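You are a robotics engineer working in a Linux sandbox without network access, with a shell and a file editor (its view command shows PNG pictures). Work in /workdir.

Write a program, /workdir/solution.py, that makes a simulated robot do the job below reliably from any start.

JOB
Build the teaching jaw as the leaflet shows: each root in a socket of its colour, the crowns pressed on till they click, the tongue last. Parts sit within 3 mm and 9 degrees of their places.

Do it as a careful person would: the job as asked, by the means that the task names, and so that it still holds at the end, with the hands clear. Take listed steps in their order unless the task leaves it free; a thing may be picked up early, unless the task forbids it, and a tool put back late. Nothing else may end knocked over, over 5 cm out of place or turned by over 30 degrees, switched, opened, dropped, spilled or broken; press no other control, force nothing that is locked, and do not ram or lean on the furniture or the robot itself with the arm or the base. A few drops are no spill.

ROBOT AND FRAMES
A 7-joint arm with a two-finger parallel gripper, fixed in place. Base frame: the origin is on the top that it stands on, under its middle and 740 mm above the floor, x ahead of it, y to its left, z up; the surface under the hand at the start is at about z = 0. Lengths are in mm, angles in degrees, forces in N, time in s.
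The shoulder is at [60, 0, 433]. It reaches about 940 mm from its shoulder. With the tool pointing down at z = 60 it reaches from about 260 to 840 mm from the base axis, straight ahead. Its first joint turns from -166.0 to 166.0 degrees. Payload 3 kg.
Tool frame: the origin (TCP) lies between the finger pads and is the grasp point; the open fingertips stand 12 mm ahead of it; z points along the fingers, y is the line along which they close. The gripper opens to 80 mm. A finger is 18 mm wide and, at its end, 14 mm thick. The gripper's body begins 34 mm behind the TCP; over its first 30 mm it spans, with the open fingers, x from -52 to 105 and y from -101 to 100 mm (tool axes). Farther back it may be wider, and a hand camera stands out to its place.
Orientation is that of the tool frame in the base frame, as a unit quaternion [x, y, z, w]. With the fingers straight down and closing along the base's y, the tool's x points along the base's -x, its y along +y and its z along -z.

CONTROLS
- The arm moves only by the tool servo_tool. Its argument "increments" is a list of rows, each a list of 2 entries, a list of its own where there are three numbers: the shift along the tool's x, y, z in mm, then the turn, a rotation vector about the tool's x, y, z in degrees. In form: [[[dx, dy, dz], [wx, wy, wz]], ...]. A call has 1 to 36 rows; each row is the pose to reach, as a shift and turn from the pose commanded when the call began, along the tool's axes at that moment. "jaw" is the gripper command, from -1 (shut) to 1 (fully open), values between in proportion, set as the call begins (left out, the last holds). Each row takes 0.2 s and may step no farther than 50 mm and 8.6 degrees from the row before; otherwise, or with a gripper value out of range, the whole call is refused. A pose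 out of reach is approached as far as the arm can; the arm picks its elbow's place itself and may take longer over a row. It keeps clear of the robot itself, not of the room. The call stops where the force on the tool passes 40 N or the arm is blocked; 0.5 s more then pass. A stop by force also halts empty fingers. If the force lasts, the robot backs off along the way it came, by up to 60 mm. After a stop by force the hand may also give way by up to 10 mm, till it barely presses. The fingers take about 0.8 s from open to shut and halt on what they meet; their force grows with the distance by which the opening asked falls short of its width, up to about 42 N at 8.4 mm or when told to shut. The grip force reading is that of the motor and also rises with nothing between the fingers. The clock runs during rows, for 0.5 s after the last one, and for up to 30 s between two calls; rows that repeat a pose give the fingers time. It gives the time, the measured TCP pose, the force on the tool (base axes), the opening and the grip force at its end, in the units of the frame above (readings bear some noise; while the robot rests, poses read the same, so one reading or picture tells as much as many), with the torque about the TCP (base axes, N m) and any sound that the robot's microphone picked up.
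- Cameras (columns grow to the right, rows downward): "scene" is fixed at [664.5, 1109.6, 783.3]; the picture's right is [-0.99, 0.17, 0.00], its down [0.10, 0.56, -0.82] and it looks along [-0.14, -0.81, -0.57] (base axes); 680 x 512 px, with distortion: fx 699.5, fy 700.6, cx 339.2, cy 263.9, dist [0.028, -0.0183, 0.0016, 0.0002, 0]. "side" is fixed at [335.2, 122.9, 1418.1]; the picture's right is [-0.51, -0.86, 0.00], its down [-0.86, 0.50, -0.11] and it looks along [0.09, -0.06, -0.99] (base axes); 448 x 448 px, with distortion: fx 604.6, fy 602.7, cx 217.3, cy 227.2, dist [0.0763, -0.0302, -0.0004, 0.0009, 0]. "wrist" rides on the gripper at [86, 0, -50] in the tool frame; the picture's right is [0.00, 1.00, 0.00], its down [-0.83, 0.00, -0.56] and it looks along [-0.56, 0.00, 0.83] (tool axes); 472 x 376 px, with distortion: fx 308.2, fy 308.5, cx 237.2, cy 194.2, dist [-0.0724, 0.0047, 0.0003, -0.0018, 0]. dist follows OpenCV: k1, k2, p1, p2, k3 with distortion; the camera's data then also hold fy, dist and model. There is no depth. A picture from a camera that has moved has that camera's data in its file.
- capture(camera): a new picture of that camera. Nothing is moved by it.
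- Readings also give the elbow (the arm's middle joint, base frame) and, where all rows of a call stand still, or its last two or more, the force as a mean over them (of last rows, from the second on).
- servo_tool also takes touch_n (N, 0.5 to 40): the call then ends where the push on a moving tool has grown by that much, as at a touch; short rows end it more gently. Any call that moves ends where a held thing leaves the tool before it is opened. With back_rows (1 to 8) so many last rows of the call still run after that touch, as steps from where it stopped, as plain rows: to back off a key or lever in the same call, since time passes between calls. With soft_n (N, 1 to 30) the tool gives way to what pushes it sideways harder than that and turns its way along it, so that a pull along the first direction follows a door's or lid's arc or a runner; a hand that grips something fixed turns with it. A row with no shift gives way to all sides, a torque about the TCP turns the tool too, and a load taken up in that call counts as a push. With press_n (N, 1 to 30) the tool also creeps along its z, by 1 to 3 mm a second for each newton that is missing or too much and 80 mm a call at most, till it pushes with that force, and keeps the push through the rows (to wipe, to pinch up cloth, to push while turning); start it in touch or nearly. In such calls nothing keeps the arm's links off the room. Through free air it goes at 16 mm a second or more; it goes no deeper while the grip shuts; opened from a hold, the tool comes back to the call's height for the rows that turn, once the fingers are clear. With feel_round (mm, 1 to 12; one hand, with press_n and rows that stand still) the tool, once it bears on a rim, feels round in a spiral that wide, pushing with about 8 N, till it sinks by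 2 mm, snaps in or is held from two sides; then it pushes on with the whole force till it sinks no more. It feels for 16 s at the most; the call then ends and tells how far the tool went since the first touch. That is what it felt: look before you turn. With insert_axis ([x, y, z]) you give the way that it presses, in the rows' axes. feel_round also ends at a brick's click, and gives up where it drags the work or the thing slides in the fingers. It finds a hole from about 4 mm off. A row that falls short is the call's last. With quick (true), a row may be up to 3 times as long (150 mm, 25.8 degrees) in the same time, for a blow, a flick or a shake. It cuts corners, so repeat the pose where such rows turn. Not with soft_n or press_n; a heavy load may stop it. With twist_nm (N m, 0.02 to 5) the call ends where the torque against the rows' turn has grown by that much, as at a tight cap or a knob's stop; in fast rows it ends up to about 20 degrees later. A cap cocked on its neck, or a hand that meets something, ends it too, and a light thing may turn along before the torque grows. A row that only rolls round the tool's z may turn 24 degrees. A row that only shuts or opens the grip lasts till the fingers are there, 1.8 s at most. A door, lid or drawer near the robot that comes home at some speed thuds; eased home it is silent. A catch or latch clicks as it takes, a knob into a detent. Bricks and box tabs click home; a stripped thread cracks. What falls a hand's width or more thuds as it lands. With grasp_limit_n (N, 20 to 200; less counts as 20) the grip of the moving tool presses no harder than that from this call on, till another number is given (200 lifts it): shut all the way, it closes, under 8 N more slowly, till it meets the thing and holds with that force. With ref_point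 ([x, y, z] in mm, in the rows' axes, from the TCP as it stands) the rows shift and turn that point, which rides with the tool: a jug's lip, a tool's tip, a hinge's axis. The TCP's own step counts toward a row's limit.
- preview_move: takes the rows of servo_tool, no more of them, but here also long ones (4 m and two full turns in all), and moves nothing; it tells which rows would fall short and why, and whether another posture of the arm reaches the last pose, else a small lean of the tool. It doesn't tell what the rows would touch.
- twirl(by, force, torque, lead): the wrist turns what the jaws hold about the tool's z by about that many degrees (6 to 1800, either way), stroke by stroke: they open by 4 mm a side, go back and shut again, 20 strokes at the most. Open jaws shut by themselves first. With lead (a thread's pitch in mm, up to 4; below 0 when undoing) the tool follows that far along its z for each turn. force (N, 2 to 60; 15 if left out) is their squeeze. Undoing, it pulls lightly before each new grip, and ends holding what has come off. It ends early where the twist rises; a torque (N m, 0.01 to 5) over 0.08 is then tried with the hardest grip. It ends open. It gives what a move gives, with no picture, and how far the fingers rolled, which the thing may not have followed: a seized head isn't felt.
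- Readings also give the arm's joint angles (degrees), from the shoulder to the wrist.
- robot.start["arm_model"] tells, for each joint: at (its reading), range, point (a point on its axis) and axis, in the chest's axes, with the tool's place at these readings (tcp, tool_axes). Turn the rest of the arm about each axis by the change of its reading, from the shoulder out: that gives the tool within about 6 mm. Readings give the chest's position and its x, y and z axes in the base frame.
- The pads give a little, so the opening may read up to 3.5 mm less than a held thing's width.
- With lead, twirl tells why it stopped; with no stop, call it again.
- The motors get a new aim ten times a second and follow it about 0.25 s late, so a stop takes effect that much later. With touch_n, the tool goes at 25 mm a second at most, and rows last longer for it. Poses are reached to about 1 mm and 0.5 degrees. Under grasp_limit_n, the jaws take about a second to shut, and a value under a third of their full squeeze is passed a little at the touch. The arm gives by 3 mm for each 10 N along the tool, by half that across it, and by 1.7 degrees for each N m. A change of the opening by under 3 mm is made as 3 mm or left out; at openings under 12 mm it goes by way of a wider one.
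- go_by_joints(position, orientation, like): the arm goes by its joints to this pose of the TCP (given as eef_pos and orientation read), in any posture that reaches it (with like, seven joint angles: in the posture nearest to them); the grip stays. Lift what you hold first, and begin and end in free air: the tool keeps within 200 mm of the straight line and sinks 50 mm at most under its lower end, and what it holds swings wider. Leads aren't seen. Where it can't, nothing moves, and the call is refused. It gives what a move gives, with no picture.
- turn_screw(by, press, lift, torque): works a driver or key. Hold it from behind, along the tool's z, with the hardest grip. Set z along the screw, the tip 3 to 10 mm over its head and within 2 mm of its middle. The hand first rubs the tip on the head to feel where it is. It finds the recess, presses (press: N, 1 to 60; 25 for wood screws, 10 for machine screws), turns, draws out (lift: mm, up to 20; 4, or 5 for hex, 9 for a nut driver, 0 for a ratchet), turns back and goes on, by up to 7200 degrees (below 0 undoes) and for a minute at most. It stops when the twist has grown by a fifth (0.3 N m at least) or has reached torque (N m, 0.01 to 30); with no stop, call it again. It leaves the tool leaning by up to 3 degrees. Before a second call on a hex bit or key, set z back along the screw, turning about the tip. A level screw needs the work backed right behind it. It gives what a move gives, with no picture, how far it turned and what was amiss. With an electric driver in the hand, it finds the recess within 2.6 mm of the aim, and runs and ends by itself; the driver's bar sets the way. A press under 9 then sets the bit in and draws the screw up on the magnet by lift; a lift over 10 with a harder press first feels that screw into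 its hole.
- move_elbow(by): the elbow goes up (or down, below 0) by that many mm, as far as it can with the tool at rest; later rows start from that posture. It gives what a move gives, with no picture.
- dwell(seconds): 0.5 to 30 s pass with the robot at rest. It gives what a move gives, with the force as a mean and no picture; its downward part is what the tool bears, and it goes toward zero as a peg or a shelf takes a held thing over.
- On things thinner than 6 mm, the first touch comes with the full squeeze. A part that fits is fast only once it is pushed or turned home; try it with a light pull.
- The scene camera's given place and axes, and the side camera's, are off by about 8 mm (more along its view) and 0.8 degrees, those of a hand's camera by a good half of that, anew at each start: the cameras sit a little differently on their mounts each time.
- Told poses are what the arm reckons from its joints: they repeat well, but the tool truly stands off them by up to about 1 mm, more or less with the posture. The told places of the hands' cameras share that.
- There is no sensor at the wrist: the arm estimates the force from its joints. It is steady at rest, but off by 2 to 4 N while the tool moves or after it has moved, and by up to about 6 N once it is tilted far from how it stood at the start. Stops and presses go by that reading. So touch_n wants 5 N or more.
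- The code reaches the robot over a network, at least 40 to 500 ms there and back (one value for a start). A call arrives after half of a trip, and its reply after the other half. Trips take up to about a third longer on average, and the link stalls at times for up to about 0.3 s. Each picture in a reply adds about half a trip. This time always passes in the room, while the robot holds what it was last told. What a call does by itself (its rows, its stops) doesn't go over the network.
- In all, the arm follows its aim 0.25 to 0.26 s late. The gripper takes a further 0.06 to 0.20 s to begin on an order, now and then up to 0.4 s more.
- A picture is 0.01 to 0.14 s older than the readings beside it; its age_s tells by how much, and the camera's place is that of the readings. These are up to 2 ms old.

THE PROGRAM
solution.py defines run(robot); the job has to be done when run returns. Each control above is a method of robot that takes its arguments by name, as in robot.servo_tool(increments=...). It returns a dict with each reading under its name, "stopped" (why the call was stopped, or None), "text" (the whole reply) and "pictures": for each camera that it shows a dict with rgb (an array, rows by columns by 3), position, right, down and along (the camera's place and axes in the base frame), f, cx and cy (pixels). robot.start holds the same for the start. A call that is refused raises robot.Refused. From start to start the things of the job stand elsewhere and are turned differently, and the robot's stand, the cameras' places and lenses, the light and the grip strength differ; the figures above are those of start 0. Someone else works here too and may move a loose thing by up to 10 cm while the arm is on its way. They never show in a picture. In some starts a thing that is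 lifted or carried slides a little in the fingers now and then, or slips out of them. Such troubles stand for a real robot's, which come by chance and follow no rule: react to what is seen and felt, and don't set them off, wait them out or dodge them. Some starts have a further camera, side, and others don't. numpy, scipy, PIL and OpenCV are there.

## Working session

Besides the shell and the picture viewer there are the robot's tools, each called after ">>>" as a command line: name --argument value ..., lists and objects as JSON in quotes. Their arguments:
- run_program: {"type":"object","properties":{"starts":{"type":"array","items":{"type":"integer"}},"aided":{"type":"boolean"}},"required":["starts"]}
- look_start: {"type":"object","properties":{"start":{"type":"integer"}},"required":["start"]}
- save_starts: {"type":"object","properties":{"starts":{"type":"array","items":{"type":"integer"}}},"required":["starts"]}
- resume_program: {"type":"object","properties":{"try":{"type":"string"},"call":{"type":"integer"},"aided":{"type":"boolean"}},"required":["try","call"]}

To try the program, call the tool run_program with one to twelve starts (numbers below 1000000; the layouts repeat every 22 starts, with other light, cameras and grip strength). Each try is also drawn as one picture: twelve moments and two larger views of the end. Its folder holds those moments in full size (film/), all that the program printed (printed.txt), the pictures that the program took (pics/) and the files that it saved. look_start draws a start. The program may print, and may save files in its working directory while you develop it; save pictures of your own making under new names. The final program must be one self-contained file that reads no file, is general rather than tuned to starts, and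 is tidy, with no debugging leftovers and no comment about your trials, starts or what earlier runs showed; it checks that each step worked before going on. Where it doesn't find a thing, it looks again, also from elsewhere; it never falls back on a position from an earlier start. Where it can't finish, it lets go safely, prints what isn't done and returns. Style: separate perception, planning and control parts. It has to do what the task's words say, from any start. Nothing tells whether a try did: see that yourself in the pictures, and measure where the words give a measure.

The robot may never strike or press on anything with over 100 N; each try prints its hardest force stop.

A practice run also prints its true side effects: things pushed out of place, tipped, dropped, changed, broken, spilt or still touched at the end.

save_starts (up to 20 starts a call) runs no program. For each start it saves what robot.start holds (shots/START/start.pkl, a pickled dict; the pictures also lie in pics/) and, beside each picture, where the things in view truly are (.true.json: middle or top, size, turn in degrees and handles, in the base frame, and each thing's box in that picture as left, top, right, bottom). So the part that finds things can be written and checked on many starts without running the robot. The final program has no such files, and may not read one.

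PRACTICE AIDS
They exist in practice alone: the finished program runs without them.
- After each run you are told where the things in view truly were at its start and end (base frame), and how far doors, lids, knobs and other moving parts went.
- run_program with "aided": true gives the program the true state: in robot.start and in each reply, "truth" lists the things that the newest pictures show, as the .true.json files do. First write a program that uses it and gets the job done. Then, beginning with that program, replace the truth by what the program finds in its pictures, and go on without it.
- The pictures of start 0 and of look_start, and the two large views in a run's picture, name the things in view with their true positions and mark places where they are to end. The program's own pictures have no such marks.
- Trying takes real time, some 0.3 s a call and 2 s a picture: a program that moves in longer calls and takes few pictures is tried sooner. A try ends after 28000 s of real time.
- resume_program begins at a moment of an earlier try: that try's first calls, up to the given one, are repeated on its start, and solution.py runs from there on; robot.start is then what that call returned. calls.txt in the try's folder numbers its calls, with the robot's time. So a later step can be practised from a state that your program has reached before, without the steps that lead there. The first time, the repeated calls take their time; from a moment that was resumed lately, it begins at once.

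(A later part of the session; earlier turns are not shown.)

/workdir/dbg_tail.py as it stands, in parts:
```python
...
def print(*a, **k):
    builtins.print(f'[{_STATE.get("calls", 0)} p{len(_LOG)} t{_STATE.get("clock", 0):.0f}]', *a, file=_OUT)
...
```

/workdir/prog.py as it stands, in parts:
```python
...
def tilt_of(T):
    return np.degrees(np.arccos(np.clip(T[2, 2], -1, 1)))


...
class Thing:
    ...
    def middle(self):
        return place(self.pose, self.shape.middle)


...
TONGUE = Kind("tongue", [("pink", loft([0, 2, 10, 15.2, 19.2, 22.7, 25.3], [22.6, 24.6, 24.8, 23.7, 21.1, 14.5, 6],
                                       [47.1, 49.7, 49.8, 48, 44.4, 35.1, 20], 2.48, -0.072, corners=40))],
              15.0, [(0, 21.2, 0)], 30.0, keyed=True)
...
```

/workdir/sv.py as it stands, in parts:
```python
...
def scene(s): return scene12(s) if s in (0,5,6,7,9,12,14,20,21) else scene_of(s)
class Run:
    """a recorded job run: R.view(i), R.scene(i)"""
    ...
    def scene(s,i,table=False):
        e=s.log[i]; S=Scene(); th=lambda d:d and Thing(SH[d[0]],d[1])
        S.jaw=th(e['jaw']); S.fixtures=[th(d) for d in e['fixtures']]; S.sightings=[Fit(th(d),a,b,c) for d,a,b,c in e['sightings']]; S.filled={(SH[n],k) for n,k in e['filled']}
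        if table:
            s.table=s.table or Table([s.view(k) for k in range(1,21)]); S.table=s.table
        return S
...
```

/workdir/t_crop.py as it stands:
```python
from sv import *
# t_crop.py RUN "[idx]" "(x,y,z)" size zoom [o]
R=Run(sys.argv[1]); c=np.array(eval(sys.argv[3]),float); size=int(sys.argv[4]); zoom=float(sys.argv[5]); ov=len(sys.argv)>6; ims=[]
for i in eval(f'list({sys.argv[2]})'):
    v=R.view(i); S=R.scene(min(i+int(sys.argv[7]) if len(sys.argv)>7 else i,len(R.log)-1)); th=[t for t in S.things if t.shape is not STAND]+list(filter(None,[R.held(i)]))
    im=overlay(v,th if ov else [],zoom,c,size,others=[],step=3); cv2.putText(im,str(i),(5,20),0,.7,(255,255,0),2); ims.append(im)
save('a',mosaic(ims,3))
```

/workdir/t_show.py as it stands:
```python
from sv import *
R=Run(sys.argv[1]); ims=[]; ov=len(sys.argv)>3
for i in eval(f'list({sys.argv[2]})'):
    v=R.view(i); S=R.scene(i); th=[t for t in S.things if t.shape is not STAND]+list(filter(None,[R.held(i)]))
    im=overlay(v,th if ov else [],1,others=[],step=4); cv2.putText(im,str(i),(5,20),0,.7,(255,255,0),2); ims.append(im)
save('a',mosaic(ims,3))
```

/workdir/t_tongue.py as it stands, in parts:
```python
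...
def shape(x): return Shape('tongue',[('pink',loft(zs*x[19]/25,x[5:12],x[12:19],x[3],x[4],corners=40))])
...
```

View /workdir/v/a.png

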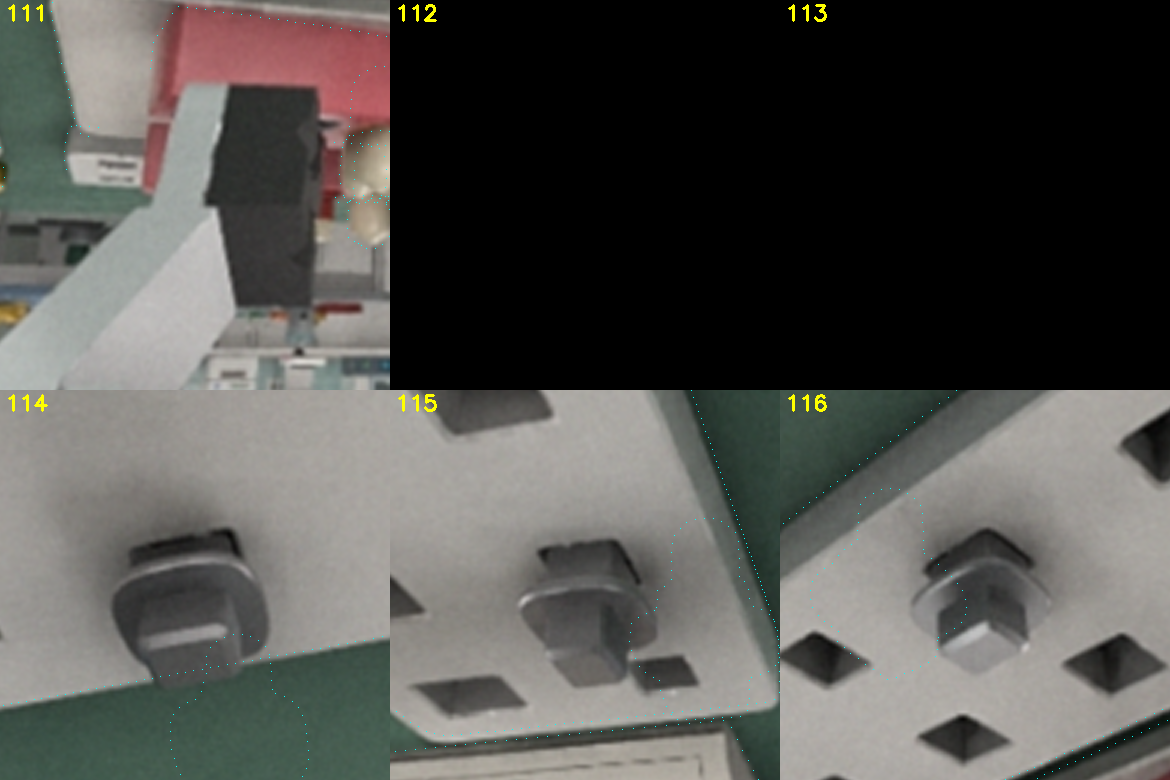

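```bash
cd /workdir && export OMP_NUM_THREADS=1 && awk '/^\[49[0-9] /,/^\[600 /' runs/015_start32/out.txt | cut -c1-190 | head -44; sed -n '505,540p' runs/015_start32/calls2.txt | cut -c1-210
```

```text
[490 p143 t937]    unmoved tray 0.59 n80 [0.5 0. ]
[490 p143 t937] gold crown [821.4 185.4   9. ] yaw -128 tilt 0 lean10 askew0 roll0 w28.4+9 tcp[ 0.  0. 24.] tools 10->10 cost4.1 seat0 z45
[492 p144 t944]    hover 0.70 0.83 165 [0.5 0.8] [0.1 0.3] 0.59 0.81
[496 p144 t953]    grip 28.6 28.4
[500 p145 t959]    hold 0.26 [-0.6  0.3 -0.4] [ 0.2  1.2 -0.4]
[500 p145 t959]    jaw 0.47/0.44 n183 shift 0.8
[503 p145 t965]    short 1.3 [ 0.9 -0.3] [-0.8, -0.4, 9.2] False 
[503 p145 t965]    short 1.3 [ 0.9 -0.3] [-0.8, -0.4, 9.2] False 
[517 p145 t986]    THUMB False [1.5 0.  3.1]
[517 p145 t986] Not done: the gold crown was pressed on, but it didn't click.
[521 p146 t990]    seating gold crown 0 0.61 0.54 n171 proud 1.4 [ 0.  -8.1  0. ]
[529 p149 t1004]    unmoved tray 0.00 n0 [0. 0.]
[529 p149 t1004] white crown [835.7 244.7   9.1] yaw -131 tilt 0 lean20 askew0 roll0 w29.5+9 tcp[ 0.  0. 18.] tools 20->20 cost4.1 TABLE [550. 425.] tilt0
[532 p150 t1016]    hover 0.70 0.85 147 [0.6 0.4] [0.1 0.4] 0.62 0.80
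[537 p150 t1025]    grip 0.0 29.5
[537 p150 t1025] SETBACK the fingers didn't close on the white crown
[548 p153 t1039] steel crown [757.1 391.7  10. ] yaw -151 tilt 0 lean10 askew0 roll0 w23.6+9 tcp[ 0.  0. 18.] tools 10->10 cost3.7 seat0 z45
[550 p154 t1045]    hover 0.54 0.89 74 [0.5 0.2] [0.2 0.4] 0.51 0.86
[554 p154 t1053]    grip 23.0 23.6
[559 p155 t1061]    hold 0.23 [ 0.1  0.  -0.5] [-0.6 -0.5  0.5]
[559 p155 t1061]    jaw 0.48/0.44 n154 shift 0.8
[563 p155 t1068]    short 0.8 [0.2 0.4] [-0.1, 3.0, 8.9] False 
[563 p155 t1068]    short 0.8 [0.2 0.4] [-0.1, 3.0, 8.9] False 
[573 p155 t1083]    THUMB True [0.6 0.1 1.8]
[577 p156 t1087]    seating steel crown 0 0.43 0.79 n86 proud 1.4 [0.1 1.8 0. ]
[584 p159 t1098]    unmoved tray 0.00 n0 [0. 0.]
[584 p159 t1098] SETBACK the white crown isn't where it was
[594 p162 t1115] white crown [ 518.4 -209.    38.2] yaw -55 tilt 119 lean55 askew32 roll0 w33.6+9 tcp[ 3.  2. 20.] tools 64->25 cost15.9 SLANT TABLE [ 425. -275.] tilt30
[594 p162 t1115]    NO ROUTE [-23.2  25.8  -0.4 136.7   1.6  17.6  35.1] [-57.  52.   9.  99.  45.  78.  29.]
[594 p162 t1115] SETBACK the arm finds no way to the white crown
[600 p164 t1128]    NO ROUTE [ -44.    28.8    3.6  127.8   44.6   38.1 -140. ] [ -40.   51.    6.   77.    7.   78. -159.]
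719 go_by_joints [873.  253.4  98.1] {} -> t1380.4 [872.8, 253.6, 98.0] F[0.0, 1.1, 2.4] gap79.9 gf0.1 - None q[12.7, 78.9, 7.9, 49.4, 0.8, 25.2, -18.3]
721 go_by_joints [865.6 281.   98.1] {} -> t1382.8 [865.3, 281.4, 98.0] F[1.4, -1.2, 0.8] gap79.9 gf0.3 - None q[24.7, 80.3, -9.6, 46.5, -4.3, 27.7, 28.8]
723 go_by_joints [873.9 199.8 118.6] {} -> t1386.4 [873.8, 200.4, 119.0] F[0.4, 1.9, 0.8] gap79.9 gf0.1 - None q[10.9, 76.5, 0.5, 46.2, 30.4, 42.7, -69.3]
725 servo_tool [[0, 0, 0], [0, 0, 0]] {'jaw': 1.0} -> t1417.6 [873.9, 200.2, 119.1] F[0.5, 1.9, 1.0] gap79.9 gf0.1 - None q[10.9, 76.5, 0.5, 46.3, 30.4, 42.6, -69.3]
726 go_by_joints [874.3 200.9 118.6] {} -> t1418.7 [874.0, 201.2, 119.0] F[0.3, 1.2, 1.3] gap79.9 gf0.0 - None q[11.0, 76.7, 0.5, 45.9, 30.4, 42.7, -69.1]
728 go_by_joints [873.4 254.5  98.1] {} -> t1421.0 [873.6, 254.5, 98.5] F[0.8, -0.1, 1.9] gap79.9 gf0.1 - None q[13.7, 79.3, 6.3, 48.5, 3.4, 25.6, -19.1]
730 go_by_joints [866.  282.1  98.1] {} -> t1423.4 [866.4, 281.9, 98.4] F[1.0, 0.3, -0.1] gap79.9 gf0.1 - None q[25.0, 80.9, -10.3, 45.5, -3.3, 28.4, 28.2]
732 servo_tool [[0, 0, 0], [0, 0, 0]] {'jaw': 1.0} -> t1454.5 [866.2, 282.0, 98.6] F[1.0, 0.7, -0.3] gap79.9 gf0.0 - None q[25.0, 80.8, -10.2, 45.6, -3.3, 28.4, 28.1]
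733 go_by_joints [866.3 282.4  98.1] {} -> t1455.7 [866.4, 283.0, 98.1] F[1.0, 0.5, -0.1] gap79.9 gf0.1 - None q[25.0, 81.1, -10.2, 45.1, -3.3, 28.6, 28.2]
735 go_by_joints [873.7 254.9  98.1] {} -> t1458.0 [873.6, 255.3, 97.8] F[0.4, 2.0, 0.7] gap79.9 gf0.0 - None q[14.0, 79.4, 5.9, 48.2, 3.5, 25.7, -19.1]
737 go_by_joints [874.6 201.2 118.6] {} -> t1460.2 [874.8, 201.7, 119.1] F[0.2, 2.4, 0.3] gap79.9 gf0.0 - None q[2.5, 78.2, 18.2, 46.2, 7.6, 40.6, -61.5]
739 servo_tool [[0, 0, 0], [0, 0, 0]] {'jaw': 1.0} -> t1491.3 [874.6, 202.0, 119.0] F[0.0, 2.1, 0.4] gap79.9 gf0.1 - None q[2.5, 78.1, 18.2, 46.4, 7.7, 40.4, -61.3]
740 go_by_joints [874.5 201.  118.6] {} -> t1492.4 [874.6, 202.0, 119.0] F[0.0, 2.1, 0.4] gap79.9 gf0.0 - None q[2.5, 78.1, 18.2, 46.4, 7.7, 40.4, -61.3]
742 go_by_joints [873.6 254.6  98.1] {} -> t1495.4 [874.1, 253.7, 98.3] F[0.7, 0.5, 0.6] gap79.9 gf0.0 - None q[14.1, 79.4, 5.5, 48.1, 4.5, 26.0, -20.0]
744 go_by_joints [866.2 282.2  98.1] {} -> t1497.7 [866.0, 282.2, 98.0] F[-0.1, -0.6, -0.1] gap79.9 gf0.1 - None q[24.4, 81.1, -9.1, 44.9, -5.1, 28.9, 28.9]
746 servo_tool [[0, 0, 0], [0, 0, 0]] {'jaw': 1.0} -> t1528.8 [866.2, 282.1, 98.3] F[0.0, -0.7, -0.2] gap79.9 gf0.2 - None q[24.4, 81.0, -9.0, 44.9, -5.1, 28.9, 28.7]
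747 go_by_joints [865.9 282.1  98.1] {} -> t1529.9 [866.2, 282.1, 98.3] F[0.1, -0.7, -0.2] gap79.9 gf0.2 - None q[24.4, 81.0, -9.0, 44.9, -5.1, 28.9, 28.7]
749 go_by_joints [873.3 254.5  98.1] {} -> t1532.2 [873.7, 253.8, 98.2] F[0.2, 1.1, 0.2] gap79.9 gf0.0 - None q[12.9, 79.3, 7.7, 48.7, 1.8, 25.3, -19.1]
751 go_by_joints [874.2 200.9 118.6] {} -> t1534.5 [874.3, 200.6, 118.3] F[-1.0, 0.6, 0.1] gap79.9 gf0.1 - None q[2.7, 77.6, 17.3, 47.3, 9.4, 39.8, -62.3]
753 servo_tool [[0, 0, 0], [0, 0, 0]] {'jaw': 1.0} -> t1565.6 [874.4, 200.6, 118.6] F[-1.0, 0.6, 0.5] gap79.9 gf0.0 - None q[2.7, 77.5, 17.3, 47.4, 9.4, 39.8, -62.2]
754 go_by_joints [874.1 201.  118.6] {} -> t1566.7 [874.4, 200.6, 118.6] F[-1.0, 0.6, 0.5] gap79.9 gf0.1 - None q[2.7, 77.5, 17.3, 47.4, 9.4, 39.8, -62.2]
756 go_by_joints [873.3 254.6  98.1] {} -> t1568.9 [873.1, 254.0, 98.2] F[0.8, -0.5, 0.9] gap79.9 gf0.1 - None q[13.8, 78.9, 6.0, 49.2, 3.9, 25.2, -19.5]
758 go_by_joints [865.9 282.2  98.1] {} -> t1571.3 [866.2, 282.9, 98.7] F[0.6, 1.3, 0.7] gap79.9 gf0.1 - None q[24.5, 80.8, -9.3, 45.4, -4.6, 28.4, 28.8]
760 servo_tool [[0, 0, 0], [0, 0, 0]] {'jaw': 1.0} -> t1602.4 [865.9, 282.3, 98.3] F[0.9, 1.2, 0.5] gap79.9 gf0.1 - None q[24.5, 80.8, -9.3, 45.5, -4.6, 28.5, 28.7]
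761 go_by_joints [865.6 282.   98.1] {} -> t1603.5 [865.8, 281.3, 98.3] F[1.2, 1.9, 0.5] gap79.9 gf0.1 - None q[24.5, 80.5, -9.2, 46.0, -4.6, 28.2, 28.7]
763 go_by_joints [873.  254.4  98.1] {} -> t1605.8 [873.2, 253.8, 98.4] F[0.9, 1.9, 0.5] gap79.9 gf0.1 - None q[13.4, 78.9, 6.8, 49.3, 2.8, 25.0, -19.2]
765 go_by_joints [873.8 200.8 118.6] {} -> t1608.0 [873.9, 200.7, 118.7] F[2.1, 0.8, 0.5] gap79.9 gf0.1 - None q[2.7, 77.4, 17.3, 47.5, 9.2, 39.9, -62.1]
767 servo_tool [[0, 0, 0], [0, 0, 0]] {'jaw': 1.0} -> t1639.2 [873.8, 200.6, 119.0] F[2.0, 0.9, 0.3] gap79.9 gf0.0 - None q[2.7, 77.3, 17.3, 47.6, 9.2, 39.9, -62.0]
768 go_by_joints [734.5  89.5 179.8] {} -> t1641.7 [734.0, 88.8, 180.1] F[1.8, 1.9, 0.9] gap79.9 gf0.0 - None q[-5.9, 41.9, 10.7, 98.3, 29.5, 40.1, -102.6]
769 go_by_joints [473.7 -32.6 146.2] {} -> t1643.9 [474.0, -33.7, 146.4] F[2.7, 0.5, 0.9] gap79.9 gf0.2 - None q[-13.8, 18.7, 3.9, 144.1, 52.6, 33.8, -148.5]
771 go_by_joints [419.7 -18.1 146.2] {} -> t1645.9 [420.1, -18.3, 146.5] F[2.6, 0.5, 0.6] gap79.9 gf0.0 - None q[-18.6, 13.0, 14.2, 155.0, 90.8, 22.0, -153.4]
773 go_by_joints [581.8  75.5 146.2] {} -> t1649.2 [582.0, 75.5, 146.2] F[-0.4, 0.7, -0.9] gap79.9 gf0.1 - None q[6.0, 37.1, 1.2, 107.5, 3.0, 63.2, -175.0]
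775 go_by_joints [527.8 169.1 146.2] {} -> t1650.9 [527.8, 169.5, 146.3] F[-0.2, -1.5, -0.2] gap79.9 gf0.1 - None q[22.9, 31.2, 1.5, 119.1, -20.5, 54.5, -200.1]
777 go_by_joints [434.3  98.3 184.5] {} -> t1657.9 [434.4, 97.8, 184.5] F[1.3, 0.7, -0.5] gap79.9 gf0.0 - None q[19.7, 6.1, -4.6, 158.0, 2.5, 16.3, 42.6]
779 go_by_joints [419.7 169.1 146.2] {} -> t1661.3 [419.3, 169.2, 146.3] F[0.3, -0.5, -2.6] gap79.9 gf0.1 - None q[93.0, 29.9, -54.3, 153.2, -12.5, 14.8, 113.8]
781 go_by_joints [399.7 530.2 304.9] {} -> t1671.3 [399.6, 530.0, 305.4] F[-0.2, -0.2, -1.8] gap79.9 gf0.2 - None q[57.2, 21.9, 0.1, 107.9, 0.0, 50.3, 102.4]
```

```bash
cd /workdir && export OMP_NUM_THREADS=1 && awk '$1>=500 && $1<=540' runs/015_start32/calls2.txt | cut -c1-200 | sed 's/servo_tool/st/; s/go_by_joints/gbj/'; python t_crop.py 015_start32 "[145,146,147,148,149,156]" "(835.7,244.7,9)" 130 3 o 0
```

```text
501 st [[-1.9, 0.1, -4.1], [0.1, -1.1, -0.7]] {} -> t960.2 [529.2, 129.6, 115.7] F[0.1, 0.2, -1.4] gap28.6 gf27.5 - None q[3.3, 29.6, 10.1, 131.9, 5.8, 27.1, -144.1]
502 st [[8.4, 0.1, 41.8], [-0.0, -0.0, 0.0]] {'touch_n': 12} -> t962.9 [529.7, 129.3, 73.5] F[-0.4, 0.1, 2.1] gap28.6 gf27.8 - None q[3.5, 36.4, 9.5, 129.4, 4.7, 22.9, -144.0]
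503 st [[1.0, -0.1, 5.5], [-0.0, -0.0, 0.0]] {'touch_n': 12} -> t964.8 [530.5, 129.5, 70.5] F[-0.8, -0.4, 9.2] gap28.6 gf27.2 - None q[3.6, 36.9, 9.4, 129.2, 4.5, 22.5, -143.8]
504 st [[0, 0, 0], [0, 0, 0]] {'jaw': -0.05999999999999994} -> t966.3 [530.6, 129.4, 70.7] F[-0.8, -0.1, 1.3] gap37.5 gf0.0 - None q[3.5, 36.9, 9.5, 129.1, 4.5, 22.7, -143.9]
505 st [[-6.2, -0.2, -31.9], [0.0, 0.0, 0.0]] {} -> t967.8 [529.7, 129.8, 100.4] F[0.2, 0.2, -0.2] gap37.5 gf0.1 - None q[2.8, 32.1, 10.4, 131.0, 4.6, 25.5, -143.5]
506 st [[-3.0, -0.0, -15.2], [-0.1, -0.1, 0.1]] {} -> t968.8 [529.4, 129.6, 115.4] F[1.0, 0.6, 0.5] gap37.5 gf0.0 - None q[2.7, 29.8, 10.5, 131.5, 4.4, 27.8, -142.9]
507 st [[0, 0, 0], [0, 0, 0]] {'jaw': -1, 'grasp_limit_n': 36} -> t970.3 [529.5, 129.6, 115.4] F[1.1, 0.6, 0.6] gap0.0 gf19.7 - None q[2.7, 29.8, 10.5, 131.5, 4.4, 27.8, -142.9]
508 st [[8.9, -0.2, 27.3], [-0.2, -0.1, -0.0]] {} -> t971.8 [532.7, 128.2, 86.9] F[-0.3, 0.7, 1.8] gap0.0 gf19.3 - None q[2.8, 34.5, 10.0, 129.5, 3.5, 25.2, -142.9]
509 st [[2.3, 0.0, 11.7], [0.0, 0.0, 0.0]] {'touch_n': 12} -> t973.9 [534.0, 127.9, 78.3] F[-0.1, 0.8, 8.5] gap0.0 gf19.7 - None q[3.0, 36.0, 9.8, 128.8, 3.2, 24.2, -142.7]
510 st [[0, 0, 0], [0, 0, 0]] {'press_n': 18, 'insert_axis': [0.19260821964375885, -0.002279623862062756, 0.98127308994016]} -> t975.6 [534.9, 127.7, 78.3] F[-2.1, -0.3, 16.9] gap0.0 gf19.2 - 
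511 st [[-1.0, 0.0, -5.0], [0.0, 0.0, 0.0]] {} -> t976.9 [533.8, 128.0, 78.9] F[0.0, 0.5, 7.1] gap0.0 gf19.5 - None q[2.9, 35.9, 9.9, 128.9, 3.1, 24.3, -142.6]
512 st [[0, 0, 0], [0, 0, 0]] {'press_n': 24, 'insert_axis': [0.19260821964375885, -0.002279623862062756, 0.98127308994016]} -> t978.6 [535.3, 128.0, 77.9] F[-4.6, -1.1, 24.1] gap0.0 gf19.9 - 
513 st [[-1.4, 0.0, -7.1], [0.0, 0.0, 0.0]] {} -> t979.8 [534.2, 128.1, 78.4] F[0.5, 0.3, 6.7] gap0.0 gf19.4 - None q[2.7, 36.0, 10.0, 128.8, 2.9, 24.2, -142.5]
514 st [[0, 0, 0], [0, 0, 0]] {'press_n': 30, 'insert_axis': [0.1925585262556188, -0.002466367264870657, 0.9812823910571203]} -> t981.5 [535.6, 127.7, 78.2] F[-5.5, -2.4, 28.6] gap0.0 gf19.4 -
515 st [[-1.6, 0.0, -8.4], [0.0, 0.0, 0.0]] {} -> t982.8 [534.4, 128.1, 78.5] F[0.9, -0.8, 7.9] gap0.0 gf19.2 - None q[2.6, 36.0, 10.1, 128.8, 2.7, 24.1, -142.3]
516 st [[0, 0, 0], [0, 0, 0]] {'press_n': 30, 'insert_axis': [0.1906674329693396, -0.0019690646942702172, 0.9816527149603939]} -> t984.5 [535.8, 127.5, 77.8] F[-5.2, -2.8, 28.1] gap0.0 gf19.1 
517 st [[-1.6, 0.0, -8.3], [0.0, 0.0, 0.0]] {} -> t985.8 [534.1, 128.2, 78.2] F[0.6, -1.2, 7.4] gap0.0 gf19.5 - None q[2.5, 36.0, 10.2, 128.8, 2.4, 24.1, -142.1]
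518 st [[-7.0, 0.1, -36.5], [0.0, 0.0, 0.0]] {} -> t987.3 [532.7, 128.4, 112.3] F[0.4, 0.5, -2.8] gap0.0 gf19.2 - None q[1.3, 30.7, 11.5, 130.9, 2.8, 27.7, -142.0]
519 st [[-4.0, 0.6, -2.4], [0.0, 0.0, 0.0]] {} -> t988.4 [529.8, 129.0, 115.2] F[1.5, 0.4, -2.4] gap0.0 gf19.4 - None q[1.2, 30.0, 11.8, 131.5, 2.9, 27.7, -141.9]
520 st [[0, 0, 0], [0, 0, 0]] {'jaw': 0.0} -> t989.6 [529.8, 129.0, 115.1] F[1.5, 0.4, -2.5] gap40.0 gf0.0 - None q[1.2, 30.0, 11.7, 131.5, 2.9, 27.7, -141.9]
522 gbj [808.5 196.   98.1] {} -> t992.7 [808.2, 196.3, 97.5] F[0.3, 0.8, 0.8] gap40.0 gf0.1 - None q[13.3, 62.6, 0.1, 75.3, 43.8, 29.6, -82.6]
524 gbj [787.4 209.5 152.6] {} -> t994.8 [787.5, 209.8, 152.4] F[0.1, 0.4, -0.8] gap40.0 gf0.0 - None q[18.8, 52.4, -3.4, 86.1, 21.2, 26.4, -120.5]
525 gbj [816.5 243.7 113.6] {} -> t996.5 [816.3, 243.7, 113.7] F[-0.3, 0.4, 1.4] gap40.0 gf0.1 - None q[22.7, 63.7, -6.0, 72.1, -3.4, 26.4, -156.5]
527 gbj [776.4 249.3 149.8] {} -> t1000.4 [776.3, 249.1, 149.6] F[0.3, 0.3, 0.1] gap40.0 gf0.0 - None q[33.3, 54.3, -15.6, 86.1, -6.7, 24.9, -43.8]
528 gbj [788.3 271.3  98.1] {} -> t1004.0 [788.2, 271.1, 98.1] F[0.4, 0.9, 0.6] gap40.0 gf0.0 - None q[39.2, 66.2, -22.3, 75.0, -9.1, 26.9, 70.0]
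530 gbj [811.8 237.1 155.5] {} -> t1014.3 [811.8, 237.8, 155.9] F[-0.2, 1.1, -0.4] gap40.0 gf0.1 - None q[9.1, 58.0, 9.8, 76.1, 6.3, 30.4, -41.3]
531 gbj [835.7 244.7 105.5] {} -> t1015.6 [835.5, 244.1, 105.1] F[-0.6, 0.8, 2.0] gap40.0 gf0.0 - None q[10.3, 70.2, 9.5, 61.0, 5.5, 33.2, -41.4]
533 st [[0, 0, 0], [0, 0, 0]] {'jaw': 0.16145301363464215} -> t1017.0 [835.9, 244.9, 105.3] F[-0.1, 0.3, 1.9] gap45.9 gf0.0 - None q[10.4, 70.2, 9.5, 60.8, 5.5, 33.2, -41.3]
534 st [[0, 0, 0], [0, 0, 0]] {'jaw': -0.038546986365357916} -> t1018.1 [835.9, 244.9, 105.3] F[-0.1, 0.3, 1.9] gap38.1 gf0.2 - None q[10.4, 70.2, 9.5, 60.8, 5.5, 33.2, -41.3]
535 st [[-0.0, -0.0, -0.2], [-0.1, 0.1, -0.2]] {} -> t1019.0 [835.9, 244.9, 105.3] F[-0.1, 0.3, 1.8] gap38.1 gf0.1 - None q[10.4, 70.2, 9.5, 60.8, 5.5, 33.2, -41.3]
536 st [[30.3, -0.0, 82.6], [-0.0, 0.1, -0.1]] {'touch_n': 12} -> t1023.5 [834.9, 244.4, 18.2] F[1.0, 0.4, 1.0] gap38.1 gf0.1 - None q[11.7, 86.6, 9.6, 43.3, 4.9, 34.3, -42.2]
537 st [[0, 0, 0], [0, 0, 0]] {'jaw': -1, 'grasp_limit_n': 36} -> t1024.9 [834.9, 244.3, 18.1] F[1.0, 0.5, 0.9] gap0.0 gf22.2 - None q[11.7, 86.6, 9.6, 43.3, 4.9, 34.3, -42.2]
538 st [[0, 0, 0], [0, 0, 0]] {'jaw': -0.5} -> t1026.0 [834.9, 244.3, 18.1] F[1.1, 0.4, 1.0] gap20.0 gf0.0 - None q[11.7, 86.6, 9.6, 43.3, 4.9, 34.3, -42.2]
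539 st [[-10.1, -0.0, -27.6], [0.0, 0.0, 0.0]] {} -> t1027.3 [834.8, 244.9, 46.5] F[1.0, 1.1, -0.8] gap20.0 gf0.0 - None q[11.0, 80.0, 9.6, 51.5, 5.0, 32.8, -41.9]
540 st [[-20.6, -0.6, -54.7], [-0.1, 0.1, -0.2]] {} -> t1029.0 [837.0, 244.2, 105.7] F[0.8, 0.8, 0.0] gap20.0 gf0.1 - None q[10.2, 70.6, 9.7, 60.0, 4.8, 34.1, -41.3]
```

View /workdir/v/a.png

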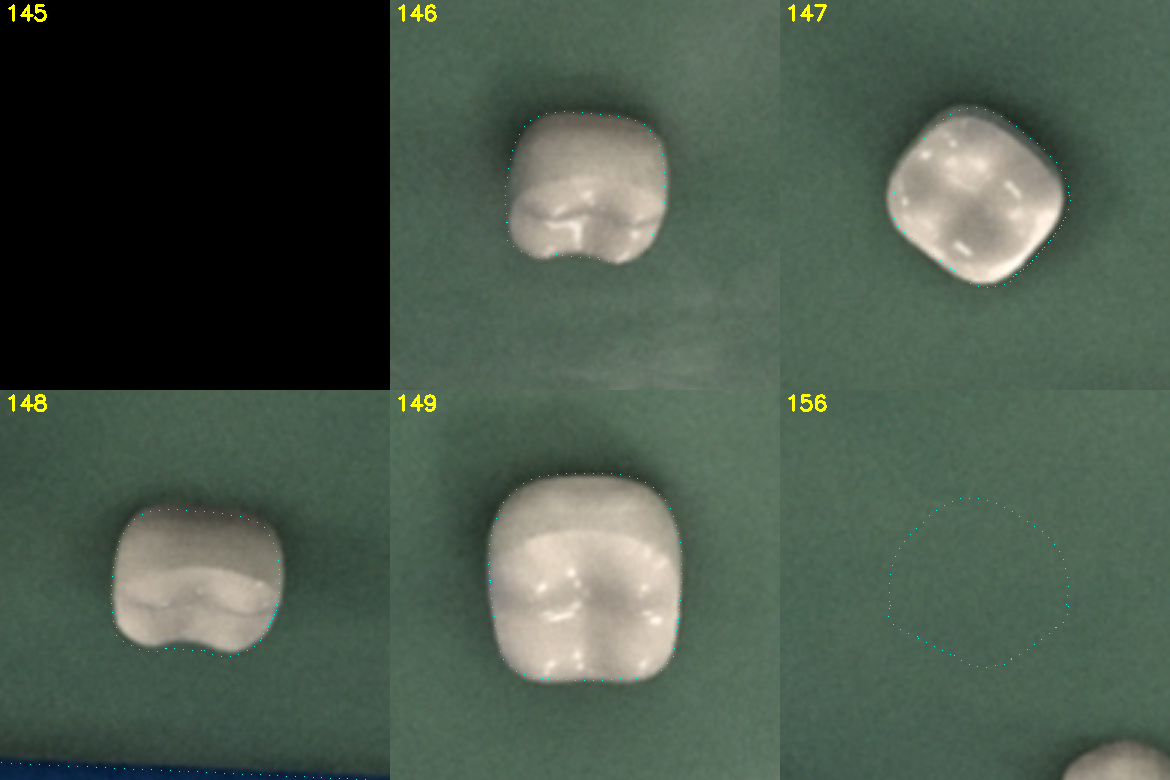

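```bash
cd /workdir && export OMP_NUM_THREADS=1 && python t_show.py 015_start32 "[149,150,156,157,158,159,160,161,162]" o; ls runs/015_start32 runs/015_start32/film
```

```text
runs/015_start32:
calls.txt
calls2.txt
film
film.png
log.pkl
out.txt
pics
printed.txt
solution.py

runs/015_start32/film:
00_0s.png
01_49s.png
02_143s.png
03_235s.png
04_376s.png
05_588s.png
06_818s.png
07_1068s.png
08_1330s.png
09_1658s.png
10_2077s.png
11_2480s.png
```

View /workdir/v/a.png

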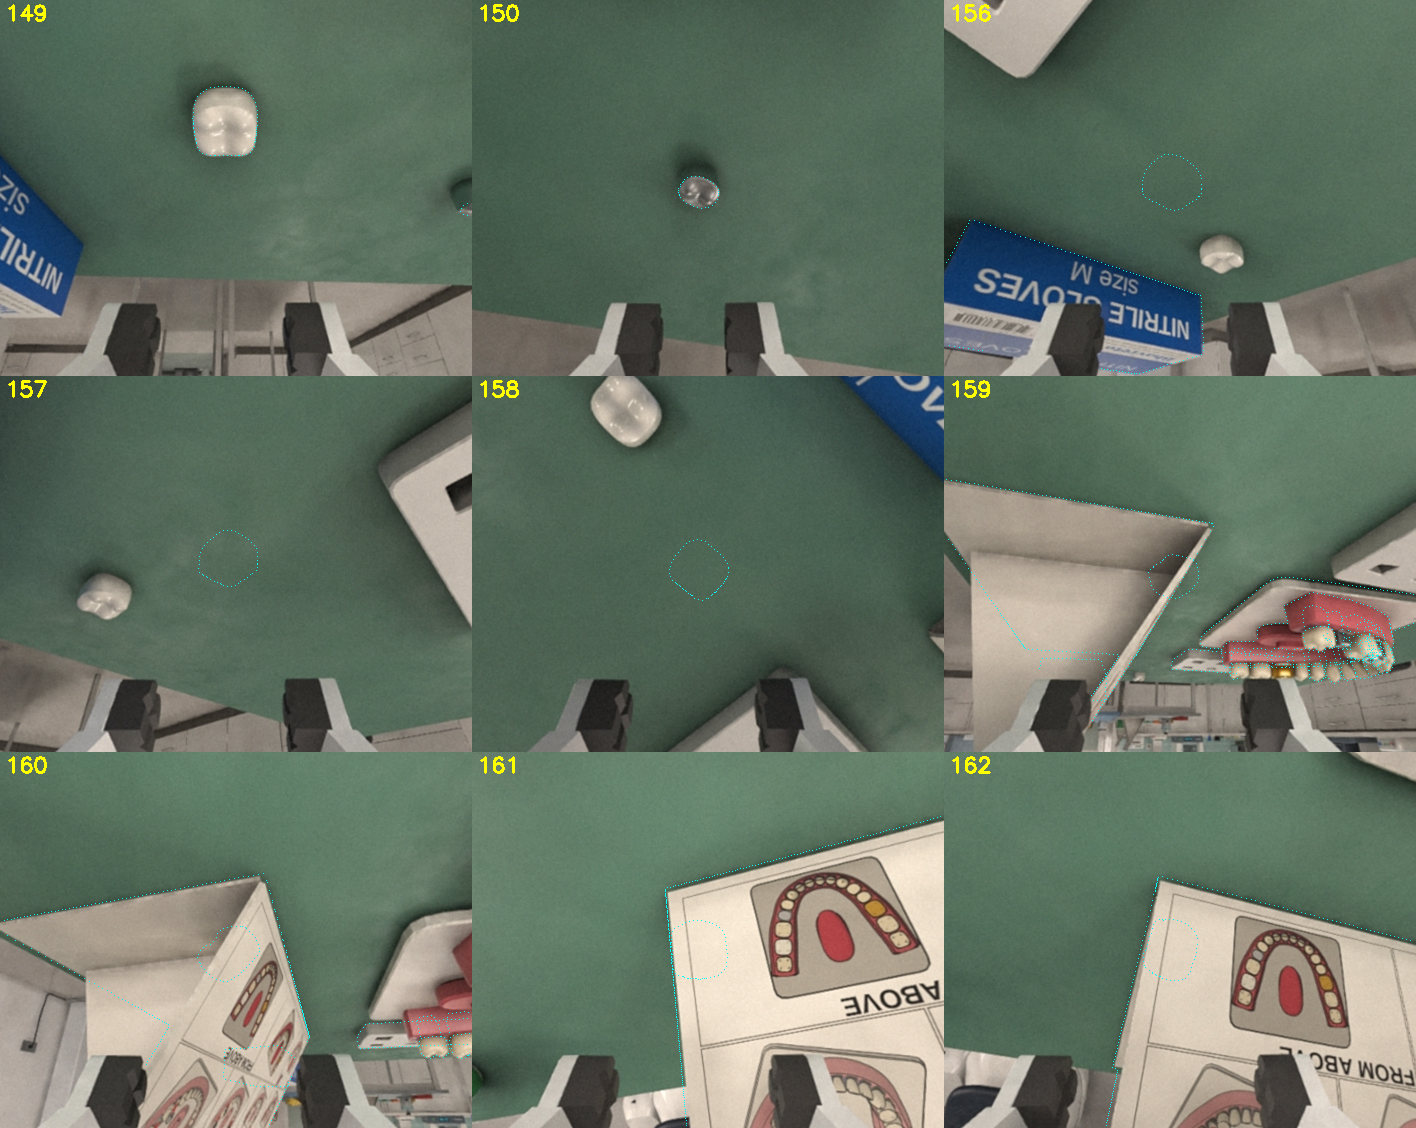

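```bash
cd /workdir && export OMP_NUM_THREADS=1 && awk '/^\[63[0-9] /,/^\[661 /' runs/015_start35/out.txt | cut -c1-190 | tail -8; python - <<'E'
from sv import *
R=Run('015_start35')
for i in (30,162,166,169,172,216,219):
    S=R.scene(i); print(i,[(f.thing.middle.round(),round(tilt_of(f.thing.pose)),round(f.score,2),f.count) for f in S.sightings if f.thing.shape is TONGUE], [(t.shape.name,t.middle.round()) for t in S.fixtures] if i in(30,219) else '')
E
python t_show.py 015_start35 "[163,164,165,166,167,168]" o
```

```text
[1061 p349 t3051]    seating premolar 2 0.52 0.83 n266 proud -0.7 [0.  1.2 0.4]
[1061 p349 t3051]    seating canine 0 0.52 0.53 n284 proud 0.0 [-1.4 -0.2 -0.5]
[1061 p349 t3051]    seating canine 1 0.44 0.85 n262 proud 0.2 [-0.5 -0.1  0. ]
[1061 p349 t3051]    seating incisor 0 0.52 0.51 n253 proud -0.2 [-0.4 -0.3  1.4]
[1061 p349 t3051]    seating incisor 1 0.53 0.55 n252 proud -0.2 [0.1 0.2 0.7]
[1061 p349 t3051]    seating incisor 2 0.54 0.53 n238 proud -0.1 [ 0.1 -0.2  1.1]
[1061 p349 t3051]    seating incisor 3 0.51 0.74 n225 proud -0.3 [-0.3 -0.5 -0.1]
[1062 p349 t3060] Not done: 1 x tongue not fitted.
30 [(array([196., -15.,  13.]), 0, np.float64(0.13), 541)] [('leaflet', array([639.,  56., 130.])), ('tray', array([293., 103.,   8.])), ('tray', array([589., 401.,   8.])), ('glove box', array([959., 328.,  28.])), ('jar', array([ 354., -296.,   20.]))]
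162 [(array([196., -15.,  13.]), 0, np.float64(0.13), 541)] 
166 [(array([170.,  31.,  13.]), 0, np.float64(0.46), 322)] 
169 [(array([170.,  32.,  13.]), 0, np.float64(0.41), 303)] 
172 [(array([170.,  31.,  13.]), 0, np.float64(0.41), 320)] 
216 [(array([172.,  32.,  13.]), 0, np.float64(0.15), 494)] 
219 [(array([170.,  32.,  13.]), 0, np.float64(0.44), 303)] [('leaflet', array([639.,  56., 130.])), ('tray', array([589., 401.,   8.])), ('tray', array([293., 103.,   8.])), ('jar', array([ 354., -297.,   20.]))]
```

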